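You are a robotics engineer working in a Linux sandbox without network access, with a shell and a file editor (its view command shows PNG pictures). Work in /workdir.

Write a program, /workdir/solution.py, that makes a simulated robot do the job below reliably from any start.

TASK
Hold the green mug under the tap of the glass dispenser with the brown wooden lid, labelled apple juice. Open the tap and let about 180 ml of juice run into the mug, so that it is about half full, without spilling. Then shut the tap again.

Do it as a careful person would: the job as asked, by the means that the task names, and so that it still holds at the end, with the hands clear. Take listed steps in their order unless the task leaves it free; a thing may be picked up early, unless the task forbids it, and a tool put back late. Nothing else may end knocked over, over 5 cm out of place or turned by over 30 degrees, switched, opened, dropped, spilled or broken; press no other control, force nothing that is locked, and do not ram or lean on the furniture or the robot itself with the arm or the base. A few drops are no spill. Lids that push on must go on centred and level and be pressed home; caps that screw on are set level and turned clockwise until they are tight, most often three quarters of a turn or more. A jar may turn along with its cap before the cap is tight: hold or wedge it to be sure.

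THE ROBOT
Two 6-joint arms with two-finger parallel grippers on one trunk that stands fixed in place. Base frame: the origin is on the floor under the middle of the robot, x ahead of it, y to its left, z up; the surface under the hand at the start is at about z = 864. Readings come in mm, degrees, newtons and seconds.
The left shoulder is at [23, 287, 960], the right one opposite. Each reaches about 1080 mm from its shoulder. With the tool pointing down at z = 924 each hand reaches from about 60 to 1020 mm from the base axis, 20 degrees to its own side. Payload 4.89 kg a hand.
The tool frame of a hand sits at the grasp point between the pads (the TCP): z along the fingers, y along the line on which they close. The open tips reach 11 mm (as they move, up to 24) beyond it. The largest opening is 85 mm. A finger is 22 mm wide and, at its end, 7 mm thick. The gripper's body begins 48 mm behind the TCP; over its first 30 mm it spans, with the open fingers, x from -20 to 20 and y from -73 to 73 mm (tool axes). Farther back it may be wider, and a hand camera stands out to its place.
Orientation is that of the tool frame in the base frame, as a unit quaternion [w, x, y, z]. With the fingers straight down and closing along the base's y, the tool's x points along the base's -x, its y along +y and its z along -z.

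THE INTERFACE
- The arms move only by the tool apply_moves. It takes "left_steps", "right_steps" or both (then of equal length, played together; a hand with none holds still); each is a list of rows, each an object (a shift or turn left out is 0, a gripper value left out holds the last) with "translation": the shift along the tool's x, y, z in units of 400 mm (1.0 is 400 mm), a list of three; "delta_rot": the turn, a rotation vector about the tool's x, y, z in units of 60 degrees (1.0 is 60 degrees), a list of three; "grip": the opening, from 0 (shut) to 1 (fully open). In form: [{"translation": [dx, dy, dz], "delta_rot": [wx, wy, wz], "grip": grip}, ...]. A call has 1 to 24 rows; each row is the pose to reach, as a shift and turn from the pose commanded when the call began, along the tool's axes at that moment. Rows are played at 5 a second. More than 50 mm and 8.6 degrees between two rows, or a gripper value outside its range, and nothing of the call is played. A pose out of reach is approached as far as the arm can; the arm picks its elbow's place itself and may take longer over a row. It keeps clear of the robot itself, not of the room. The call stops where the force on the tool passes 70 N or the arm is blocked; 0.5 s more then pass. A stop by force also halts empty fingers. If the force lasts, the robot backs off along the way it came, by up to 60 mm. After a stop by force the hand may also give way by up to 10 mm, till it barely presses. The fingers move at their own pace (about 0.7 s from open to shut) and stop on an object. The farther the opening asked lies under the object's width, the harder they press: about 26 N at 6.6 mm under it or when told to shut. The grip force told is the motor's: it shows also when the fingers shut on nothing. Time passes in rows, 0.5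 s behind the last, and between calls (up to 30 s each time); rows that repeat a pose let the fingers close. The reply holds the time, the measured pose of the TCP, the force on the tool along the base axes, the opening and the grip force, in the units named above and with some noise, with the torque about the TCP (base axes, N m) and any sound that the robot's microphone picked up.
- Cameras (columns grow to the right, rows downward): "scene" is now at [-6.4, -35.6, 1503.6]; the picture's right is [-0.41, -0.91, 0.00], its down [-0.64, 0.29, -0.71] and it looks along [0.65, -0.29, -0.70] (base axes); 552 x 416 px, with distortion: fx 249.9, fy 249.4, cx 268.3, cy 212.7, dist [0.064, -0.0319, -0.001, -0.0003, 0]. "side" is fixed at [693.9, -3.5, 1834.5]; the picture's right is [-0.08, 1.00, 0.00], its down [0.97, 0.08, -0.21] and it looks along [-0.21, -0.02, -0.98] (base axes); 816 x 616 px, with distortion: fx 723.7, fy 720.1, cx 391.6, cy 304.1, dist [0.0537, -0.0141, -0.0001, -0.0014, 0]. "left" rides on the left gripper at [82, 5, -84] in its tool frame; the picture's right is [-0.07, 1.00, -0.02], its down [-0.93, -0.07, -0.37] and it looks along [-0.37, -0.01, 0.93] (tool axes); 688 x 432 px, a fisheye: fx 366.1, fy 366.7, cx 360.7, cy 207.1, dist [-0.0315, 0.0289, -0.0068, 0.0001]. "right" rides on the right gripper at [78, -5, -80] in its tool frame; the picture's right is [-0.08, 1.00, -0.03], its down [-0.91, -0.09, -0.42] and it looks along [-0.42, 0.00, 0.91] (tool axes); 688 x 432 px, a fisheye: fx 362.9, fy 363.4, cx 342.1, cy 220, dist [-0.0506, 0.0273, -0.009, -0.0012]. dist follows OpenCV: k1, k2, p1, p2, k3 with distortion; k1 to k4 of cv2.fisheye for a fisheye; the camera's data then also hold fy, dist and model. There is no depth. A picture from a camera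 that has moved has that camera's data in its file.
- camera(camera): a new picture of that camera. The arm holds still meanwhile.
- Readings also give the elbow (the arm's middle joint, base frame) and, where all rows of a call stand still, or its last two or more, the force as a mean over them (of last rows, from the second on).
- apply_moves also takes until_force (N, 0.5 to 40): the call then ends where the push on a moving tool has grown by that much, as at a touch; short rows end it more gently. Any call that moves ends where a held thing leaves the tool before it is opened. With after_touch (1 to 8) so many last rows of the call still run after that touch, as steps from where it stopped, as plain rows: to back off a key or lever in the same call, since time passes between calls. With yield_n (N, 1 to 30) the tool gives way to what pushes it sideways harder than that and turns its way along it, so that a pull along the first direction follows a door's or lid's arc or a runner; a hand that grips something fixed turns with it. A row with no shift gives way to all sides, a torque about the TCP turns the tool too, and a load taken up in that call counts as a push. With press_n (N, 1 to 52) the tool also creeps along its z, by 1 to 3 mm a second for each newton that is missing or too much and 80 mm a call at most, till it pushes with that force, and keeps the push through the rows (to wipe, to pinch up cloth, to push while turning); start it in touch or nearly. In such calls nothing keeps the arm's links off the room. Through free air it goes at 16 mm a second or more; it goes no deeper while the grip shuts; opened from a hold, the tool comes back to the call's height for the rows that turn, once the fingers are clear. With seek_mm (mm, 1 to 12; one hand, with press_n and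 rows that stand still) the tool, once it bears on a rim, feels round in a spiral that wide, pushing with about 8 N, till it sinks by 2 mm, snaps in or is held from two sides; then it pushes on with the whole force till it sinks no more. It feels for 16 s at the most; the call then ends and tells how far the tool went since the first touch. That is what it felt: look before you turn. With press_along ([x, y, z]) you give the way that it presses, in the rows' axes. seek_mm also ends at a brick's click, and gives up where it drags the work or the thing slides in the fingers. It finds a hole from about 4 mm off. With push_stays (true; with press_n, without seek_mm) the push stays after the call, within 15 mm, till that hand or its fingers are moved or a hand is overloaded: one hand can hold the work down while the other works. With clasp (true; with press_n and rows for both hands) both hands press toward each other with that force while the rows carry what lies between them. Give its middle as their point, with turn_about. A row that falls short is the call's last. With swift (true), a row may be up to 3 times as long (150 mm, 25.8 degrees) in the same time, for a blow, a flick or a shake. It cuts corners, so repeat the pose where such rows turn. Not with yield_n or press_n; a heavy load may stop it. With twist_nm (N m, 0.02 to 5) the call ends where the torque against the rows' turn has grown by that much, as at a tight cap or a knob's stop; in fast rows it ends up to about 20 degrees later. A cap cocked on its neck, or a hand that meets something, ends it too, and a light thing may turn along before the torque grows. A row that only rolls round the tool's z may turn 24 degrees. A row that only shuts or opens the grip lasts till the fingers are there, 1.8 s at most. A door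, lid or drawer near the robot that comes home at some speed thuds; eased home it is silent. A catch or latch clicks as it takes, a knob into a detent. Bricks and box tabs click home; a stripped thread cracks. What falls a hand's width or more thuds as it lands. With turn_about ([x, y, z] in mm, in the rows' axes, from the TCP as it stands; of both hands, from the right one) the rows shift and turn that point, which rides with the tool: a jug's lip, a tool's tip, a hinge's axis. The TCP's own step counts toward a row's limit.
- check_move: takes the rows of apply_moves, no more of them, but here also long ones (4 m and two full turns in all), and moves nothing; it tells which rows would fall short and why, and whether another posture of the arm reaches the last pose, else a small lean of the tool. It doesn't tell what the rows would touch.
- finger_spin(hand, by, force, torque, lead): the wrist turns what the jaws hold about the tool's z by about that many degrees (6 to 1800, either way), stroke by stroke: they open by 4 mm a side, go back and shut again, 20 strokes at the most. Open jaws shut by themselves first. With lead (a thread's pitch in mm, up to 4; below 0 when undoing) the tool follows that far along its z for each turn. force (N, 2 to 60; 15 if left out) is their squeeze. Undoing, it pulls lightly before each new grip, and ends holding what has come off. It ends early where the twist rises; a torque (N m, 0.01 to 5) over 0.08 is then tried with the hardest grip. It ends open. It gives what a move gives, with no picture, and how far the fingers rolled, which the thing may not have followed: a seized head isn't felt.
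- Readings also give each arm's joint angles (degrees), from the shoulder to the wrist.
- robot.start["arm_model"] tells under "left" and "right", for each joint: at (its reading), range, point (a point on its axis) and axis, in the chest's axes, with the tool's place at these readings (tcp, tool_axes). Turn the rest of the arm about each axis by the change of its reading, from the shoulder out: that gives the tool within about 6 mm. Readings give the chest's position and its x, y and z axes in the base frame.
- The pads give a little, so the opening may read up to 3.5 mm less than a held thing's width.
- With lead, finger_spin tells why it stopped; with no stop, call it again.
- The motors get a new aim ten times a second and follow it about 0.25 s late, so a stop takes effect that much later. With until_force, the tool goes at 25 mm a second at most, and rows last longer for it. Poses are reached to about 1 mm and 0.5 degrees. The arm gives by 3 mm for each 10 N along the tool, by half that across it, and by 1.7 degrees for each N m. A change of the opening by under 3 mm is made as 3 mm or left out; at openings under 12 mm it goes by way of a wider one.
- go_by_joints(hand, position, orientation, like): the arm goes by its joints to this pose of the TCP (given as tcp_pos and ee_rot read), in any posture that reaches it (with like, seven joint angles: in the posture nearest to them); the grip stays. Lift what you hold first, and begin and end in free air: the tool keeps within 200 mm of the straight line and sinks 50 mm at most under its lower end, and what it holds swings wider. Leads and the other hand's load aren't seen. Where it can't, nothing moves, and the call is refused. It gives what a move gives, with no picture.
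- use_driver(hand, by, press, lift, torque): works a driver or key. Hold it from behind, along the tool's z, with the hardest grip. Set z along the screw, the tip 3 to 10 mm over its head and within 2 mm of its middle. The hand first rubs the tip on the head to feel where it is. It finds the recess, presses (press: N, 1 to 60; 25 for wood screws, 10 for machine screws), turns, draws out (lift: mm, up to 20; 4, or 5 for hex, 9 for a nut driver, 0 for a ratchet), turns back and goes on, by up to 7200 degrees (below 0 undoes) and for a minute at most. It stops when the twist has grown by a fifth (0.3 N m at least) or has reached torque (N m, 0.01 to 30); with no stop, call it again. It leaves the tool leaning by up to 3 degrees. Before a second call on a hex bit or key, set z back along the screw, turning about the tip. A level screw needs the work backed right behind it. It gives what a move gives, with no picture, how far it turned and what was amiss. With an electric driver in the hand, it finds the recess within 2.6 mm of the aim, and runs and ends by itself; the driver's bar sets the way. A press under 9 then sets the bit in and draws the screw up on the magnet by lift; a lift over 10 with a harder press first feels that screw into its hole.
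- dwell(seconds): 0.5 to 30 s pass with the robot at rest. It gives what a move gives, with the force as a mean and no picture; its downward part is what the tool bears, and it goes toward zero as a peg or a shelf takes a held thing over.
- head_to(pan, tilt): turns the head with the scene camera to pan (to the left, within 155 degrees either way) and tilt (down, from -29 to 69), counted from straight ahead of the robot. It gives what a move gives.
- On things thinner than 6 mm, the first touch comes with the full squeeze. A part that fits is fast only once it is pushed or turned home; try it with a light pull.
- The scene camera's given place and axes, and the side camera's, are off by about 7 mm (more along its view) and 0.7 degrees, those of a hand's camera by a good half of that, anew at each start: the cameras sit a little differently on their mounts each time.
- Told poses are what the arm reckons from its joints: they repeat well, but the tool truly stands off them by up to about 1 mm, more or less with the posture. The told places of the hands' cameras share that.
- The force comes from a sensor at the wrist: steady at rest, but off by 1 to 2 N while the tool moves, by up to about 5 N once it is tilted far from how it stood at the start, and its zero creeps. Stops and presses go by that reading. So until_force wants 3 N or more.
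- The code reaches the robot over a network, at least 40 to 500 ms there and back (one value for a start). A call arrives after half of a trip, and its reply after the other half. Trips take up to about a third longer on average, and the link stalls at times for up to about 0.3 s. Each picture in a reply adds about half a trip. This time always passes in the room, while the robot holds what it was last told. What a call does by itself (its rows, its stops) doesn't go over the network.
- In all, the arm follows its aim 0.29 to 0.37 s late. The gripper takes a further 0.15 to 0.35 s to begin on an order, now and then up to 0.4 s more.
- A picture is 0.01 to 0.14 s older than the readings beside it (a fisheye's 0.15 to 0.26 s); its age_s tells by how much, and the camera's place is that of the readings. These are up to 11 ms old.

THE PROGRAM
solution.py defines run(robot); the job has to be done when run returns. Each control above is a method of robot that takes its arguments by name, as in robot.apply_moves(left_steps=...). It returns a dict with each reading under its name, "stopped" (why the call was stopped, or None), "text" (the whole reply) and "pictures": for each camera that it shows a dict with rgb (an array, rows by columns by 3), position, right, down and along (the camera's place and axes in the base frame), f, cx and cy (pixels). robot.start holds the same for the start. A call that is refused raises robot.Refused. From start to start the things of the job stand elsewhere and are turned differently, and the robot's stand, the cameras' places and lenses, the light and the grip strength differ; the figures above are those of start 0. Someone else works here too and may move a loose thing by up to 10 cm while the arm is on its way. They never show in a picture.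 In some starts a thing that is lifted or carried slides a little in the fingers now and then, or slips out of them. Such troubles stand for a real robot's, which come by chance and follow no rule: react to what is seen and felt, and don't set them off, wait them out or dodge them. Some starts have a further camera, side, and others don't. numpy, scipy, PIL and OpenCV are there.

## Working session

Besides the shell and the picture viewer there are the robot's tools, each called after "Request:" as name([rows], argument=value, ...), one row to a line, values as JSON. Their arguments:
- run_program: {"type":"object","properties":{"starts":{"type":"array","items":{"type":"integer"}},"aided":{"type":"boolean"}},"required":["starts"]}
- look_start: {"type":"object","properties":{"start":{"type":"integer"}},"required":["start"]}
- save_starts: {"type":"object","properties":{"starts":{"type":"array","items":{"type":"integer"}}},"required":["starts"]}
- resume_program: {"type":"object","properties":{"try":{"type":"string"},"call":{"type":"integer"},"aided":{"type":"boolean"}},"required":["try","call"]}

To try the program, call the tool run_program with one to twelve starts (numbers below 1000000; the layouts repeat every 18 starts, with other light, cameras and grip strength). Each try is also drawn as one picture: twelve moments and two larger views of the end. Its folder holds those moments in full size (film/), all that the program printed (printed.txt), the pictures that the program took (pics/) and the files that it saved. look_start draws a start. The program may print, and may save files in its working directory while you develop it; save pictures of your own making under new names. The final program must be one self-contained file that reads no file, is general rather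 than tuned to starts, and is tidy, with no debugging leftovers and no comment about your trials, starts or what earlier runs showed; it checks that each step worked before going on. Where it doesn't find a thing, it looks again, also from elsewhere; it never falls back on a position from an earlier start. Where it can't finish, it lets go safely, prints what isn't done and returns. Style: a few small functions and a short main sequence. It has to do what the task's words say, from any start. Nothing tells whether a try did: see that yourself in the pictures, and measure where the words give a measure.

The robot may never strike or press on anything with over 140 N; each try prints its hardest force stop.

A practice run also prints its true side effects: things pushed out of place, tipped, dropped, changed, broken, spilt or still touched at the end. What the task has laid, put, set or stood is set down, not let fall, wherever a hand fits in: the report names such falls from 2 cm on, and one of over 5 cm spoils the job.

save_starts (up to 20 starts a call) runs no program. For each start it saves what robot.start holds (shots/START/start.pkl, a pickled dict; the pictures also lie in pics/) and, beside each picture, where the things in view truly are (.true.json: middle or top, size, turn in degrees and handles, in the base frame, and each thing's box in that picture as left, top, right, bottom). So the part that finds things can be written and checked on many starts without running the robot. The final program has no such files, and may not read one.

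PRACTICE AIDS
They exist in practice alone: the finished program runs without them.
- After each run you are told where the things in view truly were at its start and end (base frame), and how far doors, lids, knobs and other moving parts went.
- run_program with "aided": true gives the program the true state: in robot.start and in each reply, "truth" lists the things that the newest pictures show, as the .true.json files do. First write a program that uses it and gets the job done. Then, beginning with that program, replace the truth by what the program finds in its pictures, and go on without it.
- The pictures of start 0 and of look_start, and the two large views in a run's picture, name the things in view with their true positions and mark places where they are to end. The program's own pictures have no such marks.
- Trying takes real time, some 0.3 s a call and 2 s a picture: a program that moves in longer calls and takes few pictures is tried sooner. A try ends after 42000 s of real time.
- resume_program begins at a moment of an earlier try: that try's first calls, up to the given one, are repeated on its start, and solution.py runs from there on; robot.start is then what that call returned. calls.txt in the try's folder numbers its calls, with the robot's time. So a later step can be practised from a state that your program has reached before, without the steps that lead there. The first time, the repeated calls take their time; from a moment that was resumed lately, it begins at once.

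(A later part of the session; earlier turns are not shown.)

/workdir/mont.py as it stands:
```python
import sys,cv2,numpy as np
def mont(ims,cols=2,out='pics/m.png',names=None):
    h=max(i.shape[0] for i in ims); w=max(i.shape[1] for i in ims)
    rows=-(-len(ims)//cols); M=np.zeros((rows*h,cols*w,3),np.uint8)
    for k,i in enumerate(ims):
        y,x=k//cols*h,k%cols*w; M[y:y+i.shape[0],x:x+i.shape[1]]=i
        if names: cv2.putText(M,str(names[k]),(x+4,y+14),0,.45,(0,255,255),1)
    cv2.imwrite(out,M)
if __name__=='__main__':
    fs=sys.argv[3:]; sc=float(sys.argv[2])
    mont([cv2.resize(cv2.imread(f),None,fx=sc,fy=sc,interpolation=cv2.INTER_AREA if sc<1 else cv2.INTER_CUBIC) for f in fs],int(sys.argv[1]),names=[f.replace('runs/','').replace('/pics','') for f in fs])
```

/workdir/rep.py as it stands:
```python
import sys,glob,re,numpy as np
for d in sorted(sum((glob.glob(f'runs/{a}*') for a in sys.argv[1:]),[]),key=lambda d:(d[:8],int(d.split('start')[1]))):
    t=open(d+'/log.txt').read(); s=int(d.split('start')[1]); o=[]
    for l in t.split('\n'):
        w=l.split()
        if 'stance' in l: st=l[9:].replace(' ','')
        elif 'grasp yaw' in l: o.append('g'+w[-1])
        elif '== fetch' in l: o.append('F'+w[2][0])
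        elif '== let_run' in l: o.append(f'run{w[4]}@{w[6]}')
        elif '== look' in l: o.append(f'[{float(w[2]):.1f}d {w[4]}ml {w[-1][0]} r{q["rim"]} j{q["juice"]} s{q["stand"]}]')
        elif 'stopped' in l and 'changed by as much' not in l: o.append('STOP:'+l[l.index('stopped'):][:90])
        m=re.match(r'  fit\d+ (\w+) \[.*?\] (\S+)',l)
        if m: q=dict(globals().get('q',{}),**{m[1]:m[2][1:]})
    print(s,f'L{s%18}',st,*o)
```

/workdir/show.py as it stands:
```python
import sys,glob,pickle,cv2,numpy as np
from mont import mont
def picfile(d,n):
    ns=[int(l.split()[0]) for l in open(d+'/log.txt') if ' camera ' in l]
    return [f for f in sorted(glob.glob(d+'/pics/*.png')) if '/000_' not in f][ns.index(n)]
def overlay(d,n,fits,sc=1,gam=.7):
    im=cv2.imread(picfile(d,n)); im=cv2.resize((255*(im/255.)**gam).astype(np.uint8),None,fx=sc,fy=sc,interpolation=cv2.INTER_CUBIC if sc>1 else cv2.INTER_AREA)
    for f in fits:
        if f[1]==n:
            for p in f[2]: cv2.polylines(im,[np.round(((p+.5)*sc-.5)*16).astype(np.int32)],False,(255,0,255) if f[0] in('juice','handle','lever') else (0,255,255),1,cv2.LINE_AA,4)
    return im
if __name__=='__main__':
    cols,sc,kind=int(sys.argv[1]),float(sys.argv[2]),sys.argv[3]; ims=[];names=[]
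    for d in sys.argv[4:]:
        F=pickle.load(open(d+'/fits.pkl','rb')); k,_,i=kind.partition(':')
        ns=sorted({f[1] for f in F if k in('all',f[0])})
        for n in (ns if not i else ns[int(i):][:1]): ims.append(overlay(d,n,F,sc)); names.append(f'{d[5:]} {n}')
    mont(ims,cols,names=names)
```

View /workdir/pics/m.png

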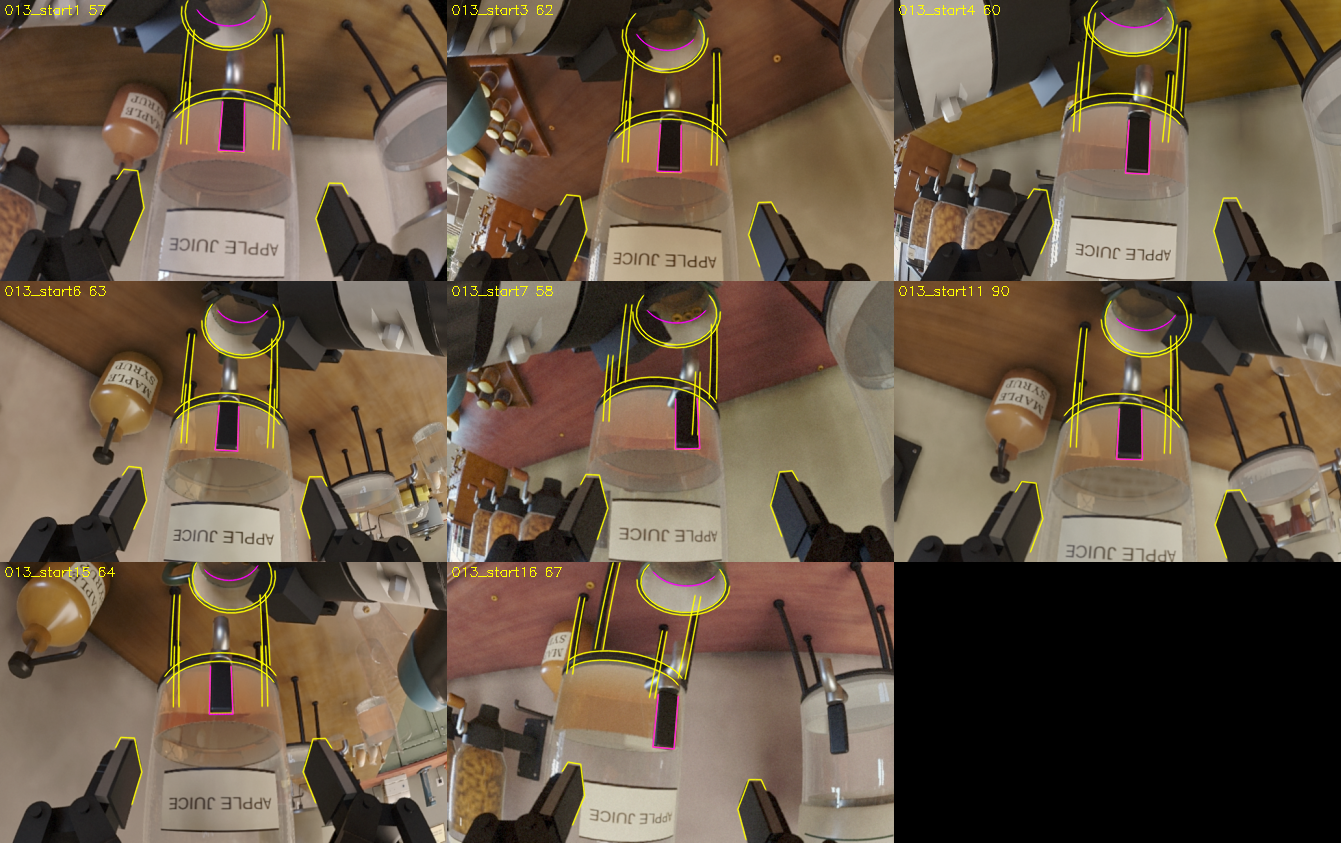

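Request:
run_program(starts=[0,2,5,8,9,10,12,49,14,17], aided=true)

```text
start 0: the program ran to its end; ended at 125 s after 69 calls; force stops 0; side effects: none; picture: runs/014_start0/film.png
truly, at the start (base frame, mm): mug middle [612.0, -56.0, 910.0], turned -85.0 degrees; water filter tap middle [706.0, 268.0, 1072.0], turned to 0.0 degrees (shut 0.0, open 60.0); juice glass middle [544.0, 180.0, 914.0], turned -150.0 degrees; juice glass middle [545.0, 73.0, 914.0], turned -129.0 degrees; filter upper tank middle [799.0, 209.0, 1195.0], turned -123.0 degrees; water jug middle [566.0, 357.0, 950.0], turned -138.0 degrees; mini cherry jam middle [622.0, -346.0, 889.0], turned -68.0 degrees; mini apricot jam middle [628.0, -418.0, 889.0], turned -85.0 degrees; juice dispenser tap middle [756.0, -58.0, 1072.0], turned to 0.0 degrees (shut 0.0, open 60.0); mini cherry jam middle [673.0, -342.0, 889.0], turned -68.0 degrees; juice dispenser lid middle [842.0, -118.0, 1236.0], turned -125.0 degrees; water filter middle [775.0, 224.0, 1004.0], turned -123.0 degrees; mini apricot jam middle [678.0, -414.0, 889.0], turned -102.0 degrees; mini honey middle [632.0, -486.0, 889.0], turned -60.0 degrees; granola dispenser crank middle [843.0, -450.0, 1058.0], turned to 0.0 degrees (shut 0.0, open 360.0); juice dispenser middle [820.0, -103.0, 1044.0], turned -125.0 degrees
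truly, at the end (base frame, mm): mug middle [716.0, -64.0, 910.0], turned -111.0 degrees; water filter tap middle [706.0, 268.0, 1072.0], turned to 0.0 degrees (shut 0.0, open 60.0); water jug middle [566.0, 357.0, 950.0], turned -138.0 degrees
truly, parts that move: water filter tap turns from 0 (shut) to 60 (open) degrees: 0 at the start, 0 to 0 on the way, 0 at the end; juice dispenser tap turns from 0 (shut) to 60 (open) degrees: 0 at the start, 0 to 24.6 on the way, -0 at the end; granola dispenser crank turns from 0 (shut) to 360 (open) degrees: 0 at the start, 0 to 0 on the way, 0 at the end; maple syrup pump slides from 0 (shut) to 13 (open) mm: -0 at the start, -0 to -0 on the way, -0 at the end; buffet top drawer slides from 0 (shut) to 380 (open) mm: 0 at the start, 0 to 0 on the way, 0 at the end
Done: about 180 ml.

start 2: the program ran to its end; ended at 142 s after 78 calls; force stops 0; side effects: none; picture: runs/014_start2/film.png
truly, at the start (base frame, mm): mug middle [475.0, -92.0, 898.0], turned -21.0 degrees; water filter tap middle [536.0, 234.0, 1059.0], turned to 0.0 degrees (shut 0.0, open 60.0); filter upper tank middle [645.0, 240.0, 1183.0], turned -87.0 degrees; granola dispenser crank middle [667.0, -392.0, 1046.0], turned to 0.0 degrees (shut 0.0, open 360.0); juice dispenser tap middle [579.0, -46.0, 1059.0], turned to 0.0 degrees (shut 0.0, open 60.0); water filter middle [618.0, 238.0, 992.0], turned -87.0 degrees; juice dispenser lid middle [684.0, -42.0, 1224.0], turned -88.0 degrees; mini apricot jam middle [460.0, -301.0, 877.0], turned -120.0 degrees; mini cherry jam middle [478.0, -231.0, 877.0], turned -86.0 degrees; mini apricot jam middle [412.0, -289.0, 877.0], turned -103.0 degrees; mini honey middle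 [444.0, -369.0, 877.0], turned -116.0 degrees; mini cherry jam middle [428.0, -219.0, 877.0], turned -86.0 degrees; mini honey middle [394.0, -355.0, 877.0], turned -78.0 degrees; jam tray middle [439.0, -331.0, 862.0], turned -104.0 degrees; maple syrup pump middle [771.0, -194.0, 1029.0], slid to -0.0 (shut 0.0, open 13.0); juice dispenser middle [657.0, -43.0, 1032.0], turned -88.0 degrees
truly, at the end (base frame, mm): mug middle [547.0, -73.0, 898.0], turned -82.0 degrees; water filter tap middle [536.0, 234.0, 1059.0], turned to 0.0 degrees (shut 0.0, open 60.0); filter upper tank middle [645.0, 240.0, 1183.0], turned -87.0 degrees; granola dispenser lid middle [742.0, -392.0, 1354.0], turned -90.0 degrees; water filter middle [618.0, 238.0, 992.0], turned -87.0 degrees; granola dispenser crank middle [667.0, -392.0, 1046.0], turned to 0.0 degrees (shut 0.0, open 360.0); water jug middle [407.0, 420.0, 937.0], turned -140.0 degrees; juice dispenser lid middle [684.0, -42.0, 1224.0], turned -88.0 degrees; juice dispenser tap middle [579.0, -46.0, 1059.0], turned to 0.0 degrees (shut 0.0, open 60.0); juice glass middle [379.0, 291.0, 902.0], turned -124.0 degrees; mini honey middle [394.0, -355.0, 877.0], turned -78.0 degrees; mini apricot jam middle [412.0, -289.0, 877.0], turned -103.0 degrees; juice glass middle [377.0, 185.0, 902.0], turned -140.0 degrees; mini honey middle [444.0, -369.0, 877.0], turned -116.0 degrees
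truly, parts that move: water filter tap turns from 0 (shut) to 60 (open) degrees: 0 at the start, 0 to 0 on the way, 0 at the end; granola dispenser crank turns from 0 (shut) to 360 (open) degrees: 0 at the start, 0 to 0 on the way, 0 at the end; juice dispenser tap turns from 0 (shut) to 60 (open) degrees: 0 at the start, 0 to 26.5 on the way, 0 at the end; maple syrup pump slides from 0 (shut) to 13 (open) mm: -0 at the start, -0 to -0 on the way, -0 at the end; buffet top drawer slides from 0 (shut) to 380 (open) mm: 0 at the start, 0 to 0 on the way, 0 at the end
Done: about 180 ml.

start 5: the program ran to its end; ended at 138 s after 80 calls; force stops 0; side effects: none; picture: runs/014_start5/film.png
truly, at the start (base frame, mm): mug middle [386.0, -12.0, 912.0], turned 18.0 degrees; granola dispenser crank middle [560.0, -362.0, 1060.0], turned to 0.0 degrees (shut 0.0, open 360.0); granola dispenser lid middle [636.0, -366.0, 1368.0], turned -93.0 degrees; maple syrup pump middle [650.0, -180.0, 1043.0], slid to -0.0 (shut 0.0, open 13.0); juice dispenser lid middle [613.0, -27.0, 1238.0], turned -132.0 degrees; filter upper tank middle [562.0, 306.0, 1197.0], turned -141.0 degrees; juice dispenser tap middle [535.0, 43.0, 1073.0], turned to 0.0 degrees (shut 0.0, open 60.0); juice dispenser middle [593.0, -9.0, 1045.0], turned -132.0 degrees; mini cherry jam middle [463.0, -260.0, 892.0], turned -115.0 degrees; mini cherry jam middle [426.0, -225.0, 892.0], turned -115.0 degrees; maple syrup crock middle [667.0, -178.0, 937.0], turned -86.0 degrees; water filter tap middle [493.0, 392.0, 1073.0], turned to 0.0 degrees (shut 0.0, open 60.0); mini apricot jam middle [413.0, -313.0, 892.0], turned -150.0 degrees; water filter middle [545.0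, 328.0, 1005.0], turned -141.0 degrees; mini apricot jam middle [377.0, -278.0, 892.0], turned -132.0 degrees; juice glass middle [373.0, 120.0, 916.0], turned -153.0 degrees
truly, at the end (base frame, mm): mug middle [520.0, 51.0, 912.0], turned 12.0 degrees; filter upper tank middle [562.0, 306.0, 1197.0], turned -141.0 degrees; granola dispenser lid middle [636.0, -366.0, 1368.0], turned -93.0 degrees; water filter tap middle [493.0, 392.0, 1073.0], turned to 0.0 degrees (shut 0.0, open 60.0); granola dispenser crank middle [560.0, -362.0, 1060.0], turned to 0.0 degrees (shut 0.0, open 360.0); water filter middle [545.0, 328.0, 1005.0], turned -141.0 degrees; corn flakes dispenser lid middle [622.0, -615.0, 1368.0], turned -93.0 degrees; juice dispenser lid middle [611.0, -26.0, 1238.0], turned -130.0 degrees; juice dispenser tap middle [535.0, 44.0, 1073.0], turned to 0.0 degrees (shut 0.0, open 60.0); water jug middle [352.0, 466.0, 951.0], turned -143.0 degrees; maple syrup pump middle [650.0, -180.0, 1043.0], slid to -0.0 (shut 0.0, open 13.0); corn flakes dispenser crank middle [547.0, -611.0, 1060.0], turned to 0.0 degrees (shut 0.0, open 360.0); juice glass middle [383.0, 223.0, 916.0], turned -154.0 degrees; mini apricot jam middle [413.0, -313.0, 892.0], turned -150.0 degrees; mini apricot jam middle [377.0, -278.0, 892.0], turned -132.0 degrees; mini honey middle [367.0, -364.0, 892.0], turned -145.0 degrees
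truly, parts that move: granola dispenser crank turns from 0 (shut) to 360 (open) degrees: 0 at the start, 0 to 0 on the way, 0 at the end; maple syrup pump slides from 0 (shut) to 13 (open) mm: -0 at the start, -0 to -0 on the way, -0 at the end; juice dispenser tap turns from 0 (shut) to 60 (open) degrees: 0 at the start, 0 to 25.6 on the way, 0 at the end; water filter tap turns from 0 (shut) to 60 (open) degrees: 0 at the start, 0 to 0 on the way, 0 at the end; corn flakes dispenser crank turns from 0 (shut) to 360 (open) degrees: 0 at the start, 0 to 0 on the way, 0 at the end; buffet top drawer slides from 0 (shut) to 380 (open) mm: 0 at the start, 0 to 0 on the way, 0 at the end
Done: about 180 ml.

start 8: the program ran to its end; ended at 35 s after 24 calls; force stops 0; side effects: mug tipped; picture: runs/014_start8/film.png
truly, at the start (base frame, mm): mug middle [375.0, -75.0, 913.0], turned 147.0 degrees; water filter tap middle [520.0, 292.0, 1074.0], turned to 0.0 degrees (shut 0.0, open 60.0); filter upper tank middle [627.0, 264.0, 1197.0], turned -104.0 degrees; juice dispenser tap middle [569.0, 15.0, 1074.0], turned to 0.0 degrees (shut 0.0, open 60.0); juice dispenser lid middle [671.0, -10.0, 1239.0], turned -104.0 degrees; water filter middle [600.0, 271.0, 1006.0], turned -104.0 degrees; juice glass middle [360.0, 154.0, 917.0], turned 131.0 degrees; juice glass middle [362.0, 47.0, 917.0], turned -145.0 degrees; granola dispenser lid middle [714.0, -354.0, 1368.0], turned -90.0 degrees; juice dispenser middle [645.0, -3.0, 1046.0], turned -104.0 degrees; granola dispenser crank middle [638.0, -354.0, 1060.0], turned to 0.0 degrees (shut 0.0, open 360.0); mini cherry jam middle [355.0, -267.0, 892.0], turned -72.0 degrees; mini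 cherry jam middle [406.0, -267.0, 892.0], turned -71.0 degrees
truly, at the end (base frame, mm): mug middle [391.0, -132.0, 904.0], turned 127.0 degrees; juice dispenser tap middle [569.0, 15.0, 1074.0], turned to 0.0 degrees (shut 0.0, open 60.0); juice glass middle [362.0, 47.0, 917.0], turned -145.0 degrees; water filter tap middle [520.0, 292.0, 1074.0], turned to 0.0 degrees (shut 0.0, open 60.0); filter upper tank middle [627.0, 264.0, 1197.0], turned -104.0 degrees; juice dispenser middle [645.0, -3.0, 1046.0], turned -104.0 degrees; juice dispenser lid middle [671.0, -10.0, 1239.0], turned -104.0 degrees; mini cherry jam middle [406.0, -267.0, 892.0], turned -71.0 degrees; mini cherry jam middle [355.0, -267.0, 892.0], turned -72.0 degrees; juice glass middle [360.0, 154.0, 917.0], turned 131.0 degrees; mini apricot jam middle [406.0, -339.0, 892.0], turned -106.0 degrees; mini apricot jam middle [356.0, -339.0, 892.0], turned -88.0 degrees; water filter middle [600.0, 271.0, 1006.0], turned -104.0 degrees; granola dispenser crank middle [638.0, -354.0, 1060.0], turned to 0.0 degrees (shut 0.0, open 360.0); jam tray middle [394.0, -373.0, 876.0], turned -89.0 degrees; maple syrup pump middle [760.0, -187.0, 1043.0], slid to -0.0 (shut 0.0, open 13.0)
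truly, parts that move: water filter tap turns from 0 (shut) to 60 (open) degrees: 0 at the start, 0 to 0 on the way, 0 at the end; juice dispenser tap turns from 0 (shut) to 60 (open) degrees: 0 at the start, 0 to 0 on the way, 0 at the end; granola dispenser crank turns from 0 (shut) to 360 (open) degrees: 0 at the start, 0 to 0 on the way, 0 at the end; maple syrup pump slides from 0 (shut) to 13 (open) mm: -0 at the start, -0 to -0 on the way, -0 at the end
Trouble: the mug was not seen where it was expected

start 9: the program ran to its end; ended at 131 s after 59 calls; force stops 0; side effects: none; picture: runs/014_start9/film.png
truly, at the start (base frame, mm): mug middle [450.0, -17.0, 910.0], turned 19.0 degrees; water filter tap middle [620.0, 344.0, 1071.0], turned to 0.0 degrees (shut 0.0, open 60.0); filter upper tank middle [721.0, 300.0, 1195.0], turned -114.0 degrees; water filter middle [696.0, 311.0, 1003.0], turned -114.0 degrees; juice glass middle [476.0, 277.0, 914.0], turned -148.0 degrees; water jug middle [486.0, 426.0, 949.0], turned -139.0 degrees; juice glass middle [470.0, 157.0, 914.0], turned 132.0 degrees; juice dispenser tap middle [679.0, 9.0, 1071.0], turned to 0.0 degrees (shut 0.0, open 60.0); juice dispenser lid middle [758.0, -59.0, 1236.0], turned -131.0 degrees; juice dispenser middle [738.0, -42.0, 1043.0], turned -131.0 degrees
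truly, at the end (base frame, mm): mug middle [662.0, 20.0, 910.0], turned 32.0 degrees; water filter tap middle [620.0, 344.0, 1071.0], turned to 0.0 degrees (shut 0.0, open 60.0); filter upper tank middle [721.0, 300.0, 1195.0], turned -114.0 degrees; water jug middle [486.0, 426.0, 949.0], turned -139.0 degrees; juice glass middle [476.0, 277.0, 914.0], turned -148.0 degrees; water filter middle [696.0, 311.0, 1003.0], turned -114.0 degrees; granola dispenser lid middle [823.0, -385.0, 1366.0], turned -89.0 degrees
truly, parts that move: water filter tap turns from 0 (shut) to 60 (open) degrees: 0 at the start, 0 to 0 on the way, 0 at the end; juice dispenser tap turns from 0 (shut) to 60 (open) degrees: 0 at the start, 0 to 25.1 on the way, 0 at the end; maple syrup pump slides from 0 (shut) to 13 (open) mm: -0 at the start, -0 to -0 on the way, -0 at the end; granola dispenser crank turns from 0 (shut) to 360 (open) degrees: 0 at the start, 0 to 0 on the way, 0 at the end; buffet top drawer slides from 0 (shut) to 380 (open) mm: 0 at the start, 0 to 0 on the way, 0 at the end
Done: about 180 ml.

start 10: the program ran to its end; ended at 128 s after 61 calls; force stops 0; side effects: none; picture: runs/014_start10/film.png
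truly, at the start (base frame, mm): mug middle [448.0, 150.0, 913.0], turned 63.0 degrees; water filter tap middle [599.0, 509.0, 1075.0], turned to 0.0 degrees (shut 0.0, open 60.0); juice dispenser lid middle [733.0, 248.0, 1239.0], turned -23.0 degrees; juice glass middle [421.0, 371.0, 917.0], turned -168.0 degrees; juice dispenser middle [723.0, 223.0, 1047.0], turned -23.0 degrees; juice dispenser tap middle [692.0, 151.0, 1075.0], turned to 0.0 degrees (shut 0.0, open 60.0); filter upper tank middle [668.0, 595.0, 1198.0], turned -39.0 degrees; juice glass middle [401.0, 478.0, 917.0], turned 132.0 degrees; mini apricot jam middle [474.0, -67.0, 894.0], turned -79.0 degrees; mini honey middle [486.0, -135.0, 894.0], turned -54.0 degrees; mini cherry jam middle [461.0, 4.0, 894.0], turned -62.0 degrees; mini apricot jam middle [523.0, -58.0, 894.0], turned -96.0 degrees; mini cherry jam middle [511.0, 13.0, 894.0], turned -62.0 degrees; mini honey middle [537.0, -126.0, 894.0], turned -92.0 degrees; mini plum jam middle [501.0, -204.0, 894.0], turned -78.0 degrees; water filter middle [651.0, 573.0, 1007.0], turned -39.0 degrees
truly, at the end (base frame, mm): mug middle [677.0, 132.0, 913.0], turned 57.0 degrees; juice dispenser lid middle [733.0, 244.0, 1239.0], turned -22.0 degrees; water filter tap middle [599.0, 509.0, 1075.0], turned to 0.0 degrees (shut 0.0, open 60.0); juice glass middle [421.0, 371.0, 917.0], turned -168.0 degrees; filter upper tank middle [668.0, 595.0, 1198.0], turned -39.0 degrees; juice dispenser tap middle [692.0, 149.0, 1075.0], turned to 0.0 degrees (shut 0.0, open 60.0); juice dispenser middle [723.0, 221.0, 1047.0], turned -23.0 degrees; juice glass middle [401.0, 478.0, 917.0], turned 132.0 degrees
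truly, parts that move: water filter tap turns from 0 (shut) to 60 (open) degrees: 0 at the start, 0 to 0 on the way, 0 at the end; juice dispenser tap turns from 0 (shut) to 60 (open) degrees: 0 at the start, 0 to 25.5 on the way, 0 at the end; granola dispenser crank turns from 0 (shut) to 360 (open) degrees: 0 at the start, 0 to 0 on the way, 0 at the end; maple syrup pump slides from 0 (shut) to 13 (open) mm: -0 at the start, -0 to -0 on the way, -0 at the end; buffet top drawer slides from 0 (shut) to 380 (open) mm: 0 at the start, 0 to 0 on the way, 0 at the end
Done: about 180 ml.

start 12: the program ran to its end; ended at 112 s after 66 calls; force stops 0; side effects: none; picture: runs/014_start12/film.png
truly, at the start (base frame, mm): mug middle [437.0, -208.0, 911.0], turned 145.0 degrees; water filter tap middle [600.0, 138.0, 1072.0], turned to 0.0 degrees (shut 0.0, open 60.0); filter upper tank middle [703.0, 99.0, 1196.0], turned -111.0 degrees; juice dispenser lid middle [675.0, -253.0, 1237.0], turned -120.0 degrees; juice dispenser tap middle [584.0, -201.0, 1072.0], turned to 0.0 degrees (shut 0.0, open 60.0); juice glass middle [402.0, 15.0, 915.0], turned -172.0 degrees; juice glass middle [385.0, -84.0, 915.0], turned -174.0 degrees; granola dispenser lid middle [700.0, -611.0, 1367.0], turned -95.0 degrees; water filter middle [677.0, 109.0, 1005.0], turned -111.0 degrees; water jug middle [440.0, 228.0, 950.0], turned -145.0 degrees; granola dispenser crank middle [625.0, -604.0, 1059.0], turned to 0.0 degrees (shut 0.0, open 360.0); juice dispenser middle [652.0, -240.0, 1045.0], turned -120.0 degrees; mini cherry jam middle [379.0, -407.0, 891.0], turned -74.0 degrees; mini cherry jam middle [430.0, -409.0, 891.0], turned -74.0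 degrees; mini apricot jam middle [378.0, -479.0, 891.0], turned -90.0 degrees; mini apricot jam middle [428.0, -480.0, 891.0], turned -108.0 degrees
truly, at the end (base frame, mm): mug middle [569.0, -182.0, 911.0], turned 77.0 degrees; juice dispenser lid middle [676.0, -254.0, 1237.0], turned -119.0 degrees; juice dispenser tap middle [585.0, -202.0, 1072.0], turned to 0.0 degrees (shut 0.0, open 60.0); water filter tap middle [600.0, 138.0, 1072.0], turned to 0.0 degrees (shut 0.0, open 60.0); juice dispenser middle [653.0, -241.0, 1045.0], turned -119.0 degrees; water jug middle [440.0, 228.0, 950.0], turned -145.0 degrees; filter upper tank middle [703.0, 99.0, 1196.0], turned -111.0 degrees; granola dispenser lid middle [700.0, -611.0, 1367.0], turned -95.0 degrees; mini cherry jam middle [379.0, -407.0, 891.0], turned -74.0 degrees; mini cherry jam middle [430.0, -409.0, 891.0], turned -74.0 degrees; coffee mill lid middle [817.0, 313.0, 1227.0], turned -95.0 degrees
truly, parts that move: water filter tap turns from 0 (shut) to 60 (open) degrees: 0 at the start, 0 to 0 on the way, 0 at the end; juice dispenser tap turns from 0 (shut) to 60 (open) degrees: 0 at the start, 0 to 25 on the way, 0 at the end; granola dispenser crank turns from 0 (shut) to 360 (open) degrees: 0 at the start, 0 to 0 on the way, 0 at the end; maple syrup pump slides from 0 (shut) to 13 (open) mm: -0 at the start, -0 to -0 on the way, -0 at the end; buffet top drawer slides from 0 (shut) to 380 (open) mm: -0 at the start, -0 to -0 on the way, -0 at the end
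Done: about 180 ml.

start 49: the program ran to its end; ended at 111 s after 70 calls; force stops 0; side effects: none; picture: runs/014_start49/film.png
truly, at the start (base frame, mm): mug middle [454.0, 94.0, 898.0], turned 130.0 degrees; granola dispenser crank middle [702.0, -310.0, 1046.0], turned to 0.0 degrees (shut 0.0, open 360.0); filter upper tank middle [671.0, 345.0, 1183.0], turned -131.0 degrees; juice dispenser tap middle [610.0, 43.0, 1059.0], turned to 0.0 degrees (shut 0.0, open 60.0); water filter tap middle [587.0, 417.0, 1059.0], turned to 0.0 degrees (shut 0.0, open 60.0); juice dispenser lid middle [715.0, 43.0, 1224.0], turned -90.0 degrees; juice glass middle [388.0, 204.0, 902.0], turned -133.0 degrees; water filter middle [650.0, 363.0, 991.0], turned -131.0 degrees; mini apricot jam middle [504.0, -272.0, 877.0], turned -64.0 degrees; mini apricot jam middle [467.0, -305.0, 877.0], turned -47.0 degrees; mini honey middle [551.0, -323.0, 877.0], turned -60.0 degrees; mini honey middle [512.0, -357.0, 877.0], turned -22.0 degrees; mini cherry jam middle [456.0, -218.0, 877.0], turned -30.0 degrees; mini cherry jam middle [418.0, -252.0, 877.0], turned -30.0 degrees; juice glass middle [380.0, 312.0, 902.0], turned -134.0 degrees; jam tray middle [517.0, -306.0, 862.0], turned -48.0 degrees
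truly, at the end (base frame, mm): mug middle [584.0, 47.0, 898.0], turned 100.0 degrees; filter upper tank middle [671.0, 345.0, 1183.0], turned -131.0 degrees; water filter tap middle [587.0, 417.0, 1059.0], turned to 0.0 degrees (shut 0.0, open 60.0); granola dispenser lid middle [777.0, -305.0, 1354.0], turned -86.0 degrees; water filter middle [650.0, 363.0, 991.0], turned -131.0 degrees; granola dispenser crank middle [702.0, -310.0, 1046.0], turned to 0.0 degrees (shut 0.0, open 360.0); juice glass middle [380.0, 312.0, 902.0], turned -134.0 degrees; water jug middle [396.0, 486.0, 937.0], turned -136.0 degrees; juice glass middle [388.0, 204.0, 902.0], turned -133.0 degrees; juice dispenser tap middle [609.0, 42.0, 1059.0], turned to 0.0 degrees (shut 0.0, open 60.0); juice dispenser lid middle [712.0, 42.0, 1224.0], turned -90.0 degrees; mini cherry jam middle [418.0, -252.0, 877.0], turned -30.0 degrees
truly, parts that move: granola dispenser crank turns from 0 (shut) to 360 (open) degrees: 0 at the start, 0 to 0 on the way, 0 at the end; juice dispenser tap turns from 0 (shut) to 60 (open) degrees: 0 at the start, 0 to 23 on the way, 0 at the end; water filter tap turns from 0 (shut) to 60 (open) degrees: 0 at the start, 0 to 0 on the way, 0 at the end; corn flakes dispenser crank turns from 0 (shut) to 360 (open) degrees: 0 at the start, 0 to 0 on the way, 0 at the end; maple syrup pump slides from 0 (shut) to 13 (open) mm: -0 at the start, -0 to -0 on the way, -0 at the end; buffet top drawer slides from 0 (shut) to 380 (open) mm: 0 at the start, 0 to 0 on the way, 0 at the end
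Done: about 180 ml.

start 14: the program ran to its end; ended at 122 s after 61 calls; force stops 0; side effects: none; picture: runs/014_start14/film.png
truly, at the start (base frame, mm): mug middle [449.0, 20.0, 911.0], turned -52.0 degrees; water filter tap middle [633.0, 322.0, 1073.0], turned to 0.0 degrees (shut 0.0, open 60.0); filter upper tank middle [742.0, 327.0, 1196.0], turned -87.0 degrees; juice dispenser lid middle [686.0, 45.0, 1237.0], turned -43.0 degrees; juice dispenser middle [667.0, 25.0, 1045.0], turned -43.0 degrees; water filter middle [715.0, 326.0, 1005.0], turned -87.0 degrees; juice glass middle [412.0, 238.0, 915.0], turned -157.0 degrees; juice dispenser tap middle [614.0, -32.0, 1073.0], turned to 0.0 degrees (shut 0.0, open 60.0); juice glass middle [396.0, 329.0, 915.0], turned -133.0 degrees; water jug middle [422.0, 545.0, 950.0], turned -129.0 degrees; granola dispenser crank middle [658.0, -338.0, 1059.0], turned to 0.0 degrees (shut 0.0, open 360.0)
truly, at the end (base frame, mm): mug middle [602.0, -73.0, 911.0], turned -60.0 degrees; water filter tap middle [633.0, 322.0, 1073.0], turned to 0.0 degrees (shut 0.0, open 60.0); granola dispenser lid middle [734.0, -340.0, 1367.0], turned -92.0 degrees; granola dispenser crank middle [658.0, -338.0, 1059.0], turned to 0.0 degrees (shut 0.0, open 360.0); filter upper tank middle [742.0, 327.0, 1196.0], turned -87.0 degrees; juice glass middle [396.0, 329.0, 915.0], turned -133.0 degrees; juice dispenser lid middle [688.0, 43.0, 1237.0], turned -46.0 degrees; juice glass middle [412.0, 238.0, 915.0], turned -157.0 degrees; mini honey middle [421.0, -356.0, 892.0], turned -99.0 degrees; mini apricot jam middle [461.0, -300.0, 892.0], turned -123.0 degrees; mini plum jam middle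 [384.0, -416.0, 892.0], turned -123.0 degrees; mini honey middle [464.0, -386.0, 892.0], turned -137.0 degrees; corn flakes dispenser lid middle [727.0, -590.0, 1367.0], turned -92.0 degrees; mini apricot jam middle [502.0, -328.0, 892.0], turned -141.0 degrees; juice dispenser tap middle [614.0, -31.0, 1073.0], turned to 0.0 degrees (shut 0.0, open 60.0); mini plum jam middle [426.0, -445.0, 892.0], turned -110.0 degrees
truly, parts that move: water filter tap turns from 0 (shut) to 60 (open) degrees: 0 at the start, 0 to 0 on the way, 0 at the end; juice dispenser tap turns from 0 (shut) to 60 (open) degrees: 0 at the start, 0 to 26.5 on the way, 0 at the end; granola dispenser crank turns from 0 (shut) to 360 (open) degrees: 0 at the start, 0 to 0 on the way, 0 at the end; maple syrup pump slides from 0 (shut) to 13 (open) mm: -0 at the start, -0 to -0 on the way, -0 at the end; buffet top drawer slides from 0 (shut) to 380 (open) mm: 29.7 at the start, 29.7 to 29.7 on the way, 29.7 at the end
Done: about 180 ml.

start 17: the program ran to its end; ended at 110 s after 65 calls; force stops 0; side effects: none; picture: runs/014_start17/film.png
truly, at the start (base frame, mm): mug middle [359.0, -46.0, 900.0], turned 117.0 degrees; filter upper tank middle [672.0, 251.0, 1185.0], turned -119.0 degrees; water filter tap middle [575.0, 305.0, 1062.0], turned to 0.0 degrees (shut 0.0, open 60.0); water filter middle [647.0, 265.0, 994.0], turned -119.0 degrees; juice dispenser tap middle [598.0, 5.0, 1062.0], turned to 0.0 degrees (shut 0.0, open 60.0); juice dispenser lid middle [699.0, -23.0, 1226.0], turned -105.0 degrees; juice glass middle [495.0, 208.0, 904.0], turned 143.0 degrees; juice dispenser middle [674.0, -16.0, 1034.0], turned -105.0 degrees;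 juice glass middle [501.0, 108.0, 904.0], turned -133.0 degrees; granola dispenser crank middle [698.0, -356.0, 1048.0], turned to 0.0 degrees (shut 0.0, open 360.0); mini cherry jam middle [466.0, -243.0, 880.0], turned -43.0 degrees; mini cherry jam middle [421.0, -268.0, 880.0], turned -43.0 degrees; water jug middle [408.0, 446.0, 940.0], turned -137.0 degrees; granola dispenser lid middle [774.0, -353.0, 1356.0], turned -87.0 degrees; mini apricot jam middle [501.0, -306.0, 880.0], turned -77.0 degrees; mini apricot jam middle [457.0, -331.0, 880.0], turned -60.0 degrees
truly, at the end (base frame, mm): mug middle [577.0, 9.0, 900.0], turned 35.0 degrees; water filter tap middle [575.0, 305.0, 1062.0], turned to 0.0 degrees (shut 0.0, open 60.0); filter upper tank middle [672.0, 251.0, 1185.0], turned -119.0 degrees; granola dispenser lid middle [774.0, -353.0, 1356.0], turned -87.0 degrees; water filter middle [647.0, 265.0, 994.0], turned -119.0 degrees; water jug middle [408.0, 446.0, 940.0], turned -137.0 degrees; granola dispenser crank middle [698.0, -356.0, 1048.0], turned to 0.0 degrees (shut 0.0, open 360.0); juice dispenser lid middle [700.0, -23.0, 1226.0], turned -105.0 degrees; mini cherry jam middle [421.0, -268.0, 880.0], turned -43.0 degrees
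truly, parts that move: water filter tap turns from 0 (shut) to 60 (open) degrees: 0 at the start, 0 to 0 on the way, 0 at the end; juice dispenser tap turns from 0 (shut) to 60 (open) degrees: 0 at the start, 0 to 25.3 on the way, 0 at the end; granola dispenser crank turns from 0 (shut) to 360 (open) degrees: 0 at the start, 0 to 0 on the way, 0 at the end; maple syrup pump slides from 0 (shut) to 13 (open) mm: -0 at the start, -0 to -0 on the way, -0 at the end; buffet top drawer slides from 0 (shut) to 380 (open) mm: 0 at the start, 0 to 0 on the way, 0 at the end
Done: about 180 ml.
```

```bash
cd /workdir && python3 rep.py 014
```

```text
0 L0 ((-1,50,18),(1,10,60)) g45 g42 FT [-0.0d 0ml T r.49 j.57 s.59] run180@8.0 [0.3d 180ml T r.47 j.43 s.59]
2 L2 ((-1,40,18),(1,0,60)) g94 FF g52 FT [0.5d 0ml T r.48 j.59 s.58] run180@8.3 [0.0d 180ml T r.46 j.43 s.58]
5 L5 ((-1,50,18),(1,10,60)) g4 FF g11 FT [-1.7d 0ml T r.49 j.53 s.56] run180@7.9 [-1.5d 180ml T r.46 j.42 s.56]
8 L8 ((-1,40,18),(1,0,60)) g101
9 L9 ((-1,50,18),(1,10,60)) g-4 FT [-0.3d 0ml T r.42 j.46 s.59] run180@8.1 [-0.5d 180ml T r.38 j.47 s.59]
10 L10 ((1,-40,18),(-1,0,60)) g34 FT [-3.9d 0ml T r.39 j.60 s.61] run180@8.0 [-1.6d 180ml T r.37 j.48 s.61]
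12 L12 ((-1,50,10),(1,10,60)) g89 FT [0.1d 0ml T r.38 j.35 s.59] run180@7.6 [0.2d 180ml T r.35 j.30 s.59]
14 L14 ((-1,30,18),(1,-10,60)) g84 FT [0.0d 0ml T r.49 j.60 s.65] run180@8.1 [-0.0d 180ml T r.47 j.45 s.65]
17 L17 ((-1,40,18),(1,0,60)) g102 FT [0.3d 0ml T r.50 j.60 s.62] run180@7.7 [0.1d 180ml T r.51 j.44 s.59]
49 L13 ((-1,40,18),(1,0,60)) g69 FT [1.4d 0ml T r.47 j.56 s.58] run180@6.6 [0.9d 180ml T r.44 j.44 s.57]
```

```bash
cd /workdir && cat runs/014_start8/log.txt | cut -c1-200 | grep -v -e finger -e 'TRUE tap' | tail -32; for s in 2 5; do echo; cat runs/014_start$s/log.txt | cut -c1-150 | grep -v -e finger -e 'TRUE tap' | sed -n 28,58p; done; python3 show.py 2 0.9 finger runs/014_start8
```

```text
  stance ((-1, 40, 18), (1, 0, 60))
9 14.3 L 11  [396.9, 46.0, 1145.1] F [-2.1, 2.0, -0.9] w 85.3 0.2  
10 15.4 dwell [-1.87, 2.44, -0.87] [-0.08, 0.87, -0.42]
11 camera left
   TRUE mug [383.7 -85.4 958. ] 112.0 0
  fit8 stand [ 668.9  -10.3 1049.4  -13.1] 0.67 
12 17.6 L 5  [527.8, 22.1, 1150.5] F [-2.0, 2.0, -1.4] w 85.3 0.1  
13 18.7 dwell [-1.94, 2.35, -1.39] [-0.51, 0.42, -0.51]
14 camera left
   TRUE mug [383.7 -85.4 958. ] 112.0 0
  fit10 stand [ 669.4  -12.2 1049.8  -14.8] 0.61 [0.63, 0.59]
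15 22.6 L 13  [378.6, 319.8, 1319.6] F [-2.4, 1.2, -1.8] w 85.3 0.1  
  stance ((-1, 40, 18), (1, 0, 60))
16 25.4 R 10  [374.5, -92.8, 1151.5] F [-0.1, -0.1, -0.1] w 85.3 0.2  
17 26.5 dwell [-2.81, 1.85, -1.73] [0.06, 0.09, 0.1]
18 camera right
   TRUE mug [383.7 -85.4 958. ] 112.0 0
  fit12 mug [383.8 -86.7 958.4] 0.70 
  fit13 mug [431.  258.8 953.1] 0.41 
  fit14 handle [111.4] 0.64 
  grasp yaw 101
19 29.8 R 9  [395.9, -144.0, 993.7] F [0.0, -1.1, -0.1] w 85.3 0.0  
20 30.8 dwell [-2.06, 2.12, -1.27] [-0.05, -0.71, 0.09]
21 camera right
   TRUE mug [ 395.6 -144.8  949. ] 92.0 89
  fit16 mug [382.1 -88.7 962.4] 0.36 [0.69, 0.02]
  fit17 handle [111.1] 0.30 [0.63, -0.03]
22 33.8 R 9  [384.7, -86.3, 1152.9] F [-0.2, 0.5, -0.2] w 85.3 0.0  
23 34.9 dwell [-1.56, 2.05, -1.31] [-0.04, 0.29, 0.22]
24 camera right
   TRUE mug [ 395.6 -144.8  949. ] 92.0 89
  fit19 mug [ 397.4 -134.2  953. ] 0.43 

17 30.8 dwell [-1.06, -0.97, 0.74] [0.46, 0.0, 0.22]
18 camera right
   TRUE mug [464.3 -83.6 943. ] -56.0 0
  fit10 mug [461.9 -85.9 945.1] 0.59 
  fit11 handle [-55.9] 0.61 
  grasp yaw 94
19 34.7 R 9  [465.6, -143.7, 979.2] F [2.7, 2.0, 0.4] w 85.3 0.0  
20 35.9 dwell [-1.15, -0.84, 0.84] [2.45, 2.45, 0.24]
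21 camera right
   TRUE mug [464.3 -83.6 943. ] -56.0 0
  fit13 mug [462.1 -85.4 944.7] 0.46 [0.58, 0.34]
  fit14 handle [-55.5] 0.59 [0.6, 0.58]
22 40.6 R 9 5 [462.1, -84.9, 923.4] F [2.5, 2.6, 0.3] w 85.3 0.0  
23 42.3 dwell [-1.12, -0.85, 0.85] [2.49, 2.46, 0.49]
24 44.0 R 2  [463.0, -85.2, 924.2] F [5.3, 2.2, 2.6] w 80.3 45.1  
25 45.4 R 3  [462.3, -85.5, 938.6] F [2.6, 2.8, -6.5] w 80.3 45.0  
26 47.1 dwell [-1.12, -0.8, 0.82] [2.32, 2.77, -6.24]
27 51.6 R 7 6 [544.2, -59.8, 938.4] F [4.8, 0.6, 1.2] w 79.6 30.4 stopped in row 7 (right hand): the force on the tool changed by as much as was asked
== fetch_mug False amount 0 flow 8.0 placed False
28 52.8 R 16 5 [543.3, -60.9, 938.5] F [3.7, 0.4, -3.0] w 79.6 31.2 stopped in row 3 (right hand): the force on the tool changed by as much as was ask
29 54.5 R 2  [543.4, -60.7, 938.5] F [2.7, -0.7, -0.1] w 85.3 0.0  
30 56.8 R 7  [503.5, -101.9, 993.9] F [2.7, -1.0, -0.5] w 85.3 0.0  
31 60.5 R 14  [381.9, -317.2, 1322.9] F [1.2, -0.5, 0.1] w 85.3 0.0  
32 63.6 R 11  [507.0, -86.4, 1144.4] F [1.4, -0.8, 0.9] w 85.3 0.1  
33 64.8 dwell [-0.93, -0.79, 0.45] [1.01, -0.68, 0.65]
34 camera right
   TRUE mug [543.8 -61.4 943. ] -107.0 0
  fit16 mug [544.9 -60.  942.2] 0.65 
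  fit17 handle [-107.9] 0.43 
  grasp yaw 52
35 67.9 R 6  [509.2, -105.4, 977.2] F [2.7, -0.6, 0.5] w 85.3 0.1  

16 26.7 R 12  [364.7, -8.4, 1164.4] F [0.5, -0.1, 0.4] w 85.3 0.0  
17 27.8 dwell [-0.58, 0.51, -0.65] [0.57, -0.24, 0.15]
18 camera right
   TRUE mug [372.4 -12.2 957. ] -17.0 0
  fit11 mug [373.  -12.1 956.5] 0.56 
  fit12 handle [-16.2] 0.57 
  grasp yaw 4
19 31.0 R 8  [315.6, -16.2, 990.6] F [2.4, 0.4, 2.1] w 85.3 0.0  
20 32.1 dwell [-0.47, 0.33, -0.2] [2.31, 0.6, 2.1]
21 camera right
   TRUE mug [372.4 -12.2 957. ] -17.0 0
  fit14 mug [372.8 -12.4 959. ] 0.53 [0.56, 0.5]
  fit15 handle [-16.6] 0.29 [0.56, 0.01]
22 36.4 R 8 5 [372.8, -12.3, 938.3] F [1.9, 0.2, 2.0] w 85.3 0.0  
23 38.0 dwell [-0.44, 0.36, -0.33] [1.59, 0.2, 1.94]
24 39.7 R 2  [372.6, -12.4, 938.5] F [1.1, 0.3, 2.5] w 80.2 79.1  
25 41.0 R 3  [373.0, -12.4, 953.2] F [2.3, 0.2, -3.6] w 80.2 79.6  
26 42.6 dwell [-0.45, 0.36, -0.34] [2.18, 0.09, -3.56]
27 45.9 R 11 6 [426.0, 0.2, 953.1] F [1.2, 0.9, 3.1] w 79.9 59.7 stopped in row 5 (right hand): the force on the tool changed by as much as was asked;
== fetch_mug False amount 0 flow 8.0 placed False
28 46.9 R 16 5 [426.3, 0.1, 953.1] F [1.9, 0.5, -1.4] w 79.9 62.1 stopped in row 2 (right hand): the force on the tool changed by as much as was asked
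29 48.4 R 2  [426.4, 0.1, 953.1] F [2.4, 0.3, 1.5] w 85.3 0.2  
30 50.5 R 7  [369.0, -7.0, 1008.2] F [2.5, 0.4, 1.3] w 85.3 0.1  
31 54.2 R 15  [380.8, -321.2, 1319.0] F [1.2, 0.0, 0.6] w 85.3 0.1  
32 57.6 R 13  [429.3, 1.3, 1165.2] F [0.3, -0.4, -0.2] w 85.3 0.0  
33 58.7 dwell [-0.51, 0.29, -0.39] [0.32, -0.31, 0.01]
34 camera right
   TRUE mug [418.4  -0.3 957. ] -21.0 0
  fit17 mug [419.   -1.4 957. ] 0.60 
  fit18 handle [-19.] 0.51 
  grasp yaw 11
```

View /workdir/runs/014_start8/film.png

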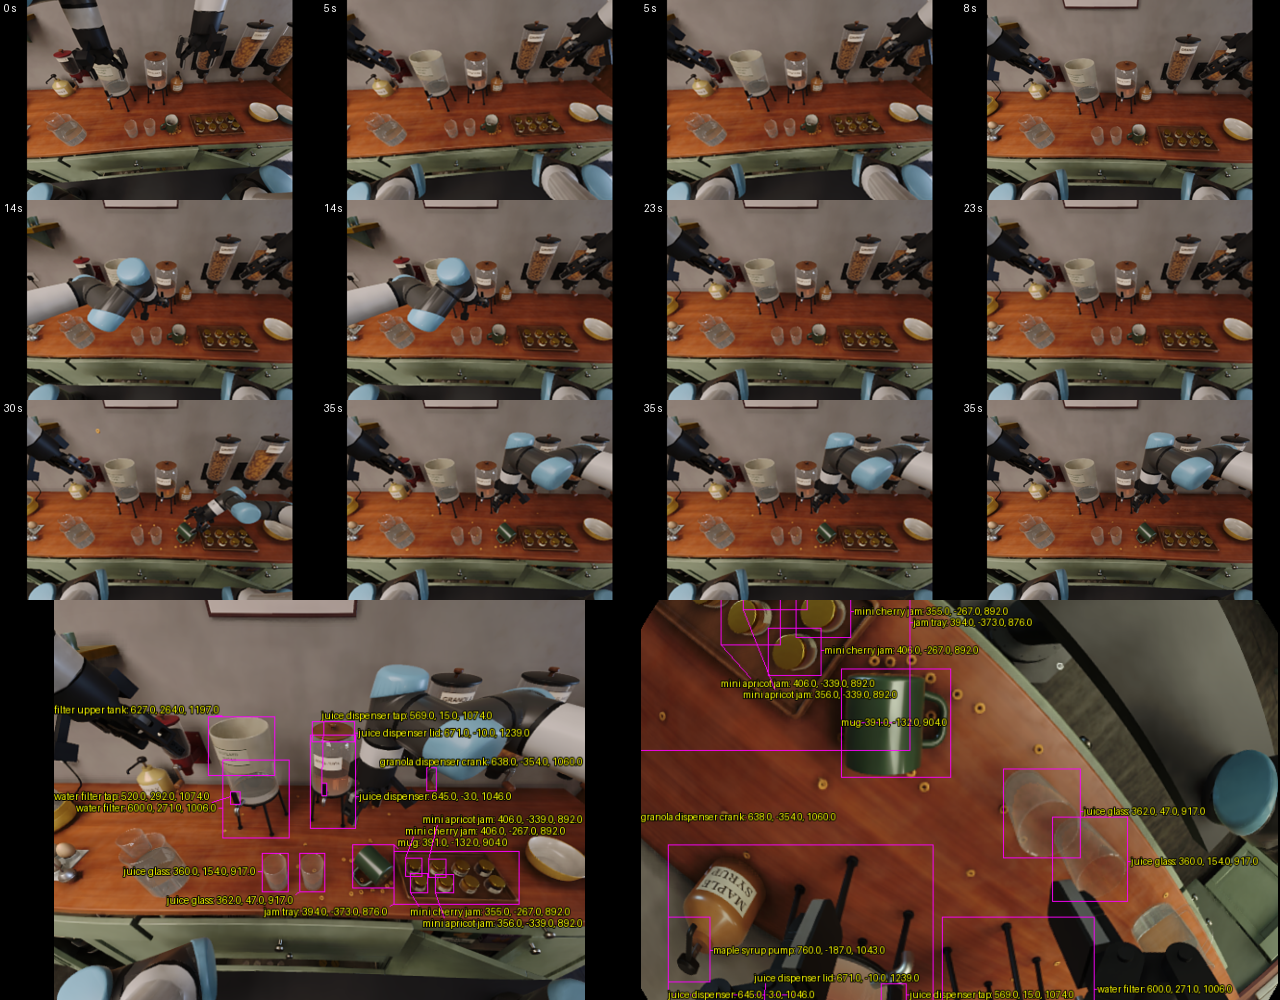

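```bash
cd /workdir && ls runs/014_start8/film runs/014_start8/pics; tail -8 runs/014_start8/calls.txt | cut -c1-250; python3 - <<'E'
import cv2,glob,numpy as np
from mont import mont
fs=sorted(glob.glob('runs/014_start8/film/*.png')+glob.glob('runs/014_start8/film/*.jpg'))
ps=sorted(glob.glob('runs/014_start8/pics/*right.png'))
ims=[cv2.resize(cv2.imread(fs[i]),(688,516)) for i in (7,8)]+[cv2.copyMakeBorder(cv2.imread(p),42,42,0,0,0) for p in ps[-3:-1]]
mont(ims,2)
E
```

```text
runs/014_start8/film:
00_0s.png
01_5s.png
02_5s.png
03_8s.png
04_14s.png
05_14s.png
06_23s.png
07_23s.png
08_30s.png
09_35s.png
10_35s.png
11_35s.png

runs/014_start8/pics:
000_left.json
000_left.png
000_right.json
000_right.png
000_scene.json
000_scene.png
000_side.json
000_side.png
003_left.json
003_left.png
007_right.json
007_right.png
009_scene.json
009_scene.png
013_left.json
013_left.png
016_left.json
016_left.png
021_right.json
021_right.png
025_right.json
025_right.png
029_right.json
029_right.png
17 26.5 s dwell
18 26.6 s camera
19 29.8 s apply_moves
20 30.8 s dwell
21 30.9 s camera
22 33.8 s apply_moves
23 34.9 s dwell
24 34.9 s camera
```

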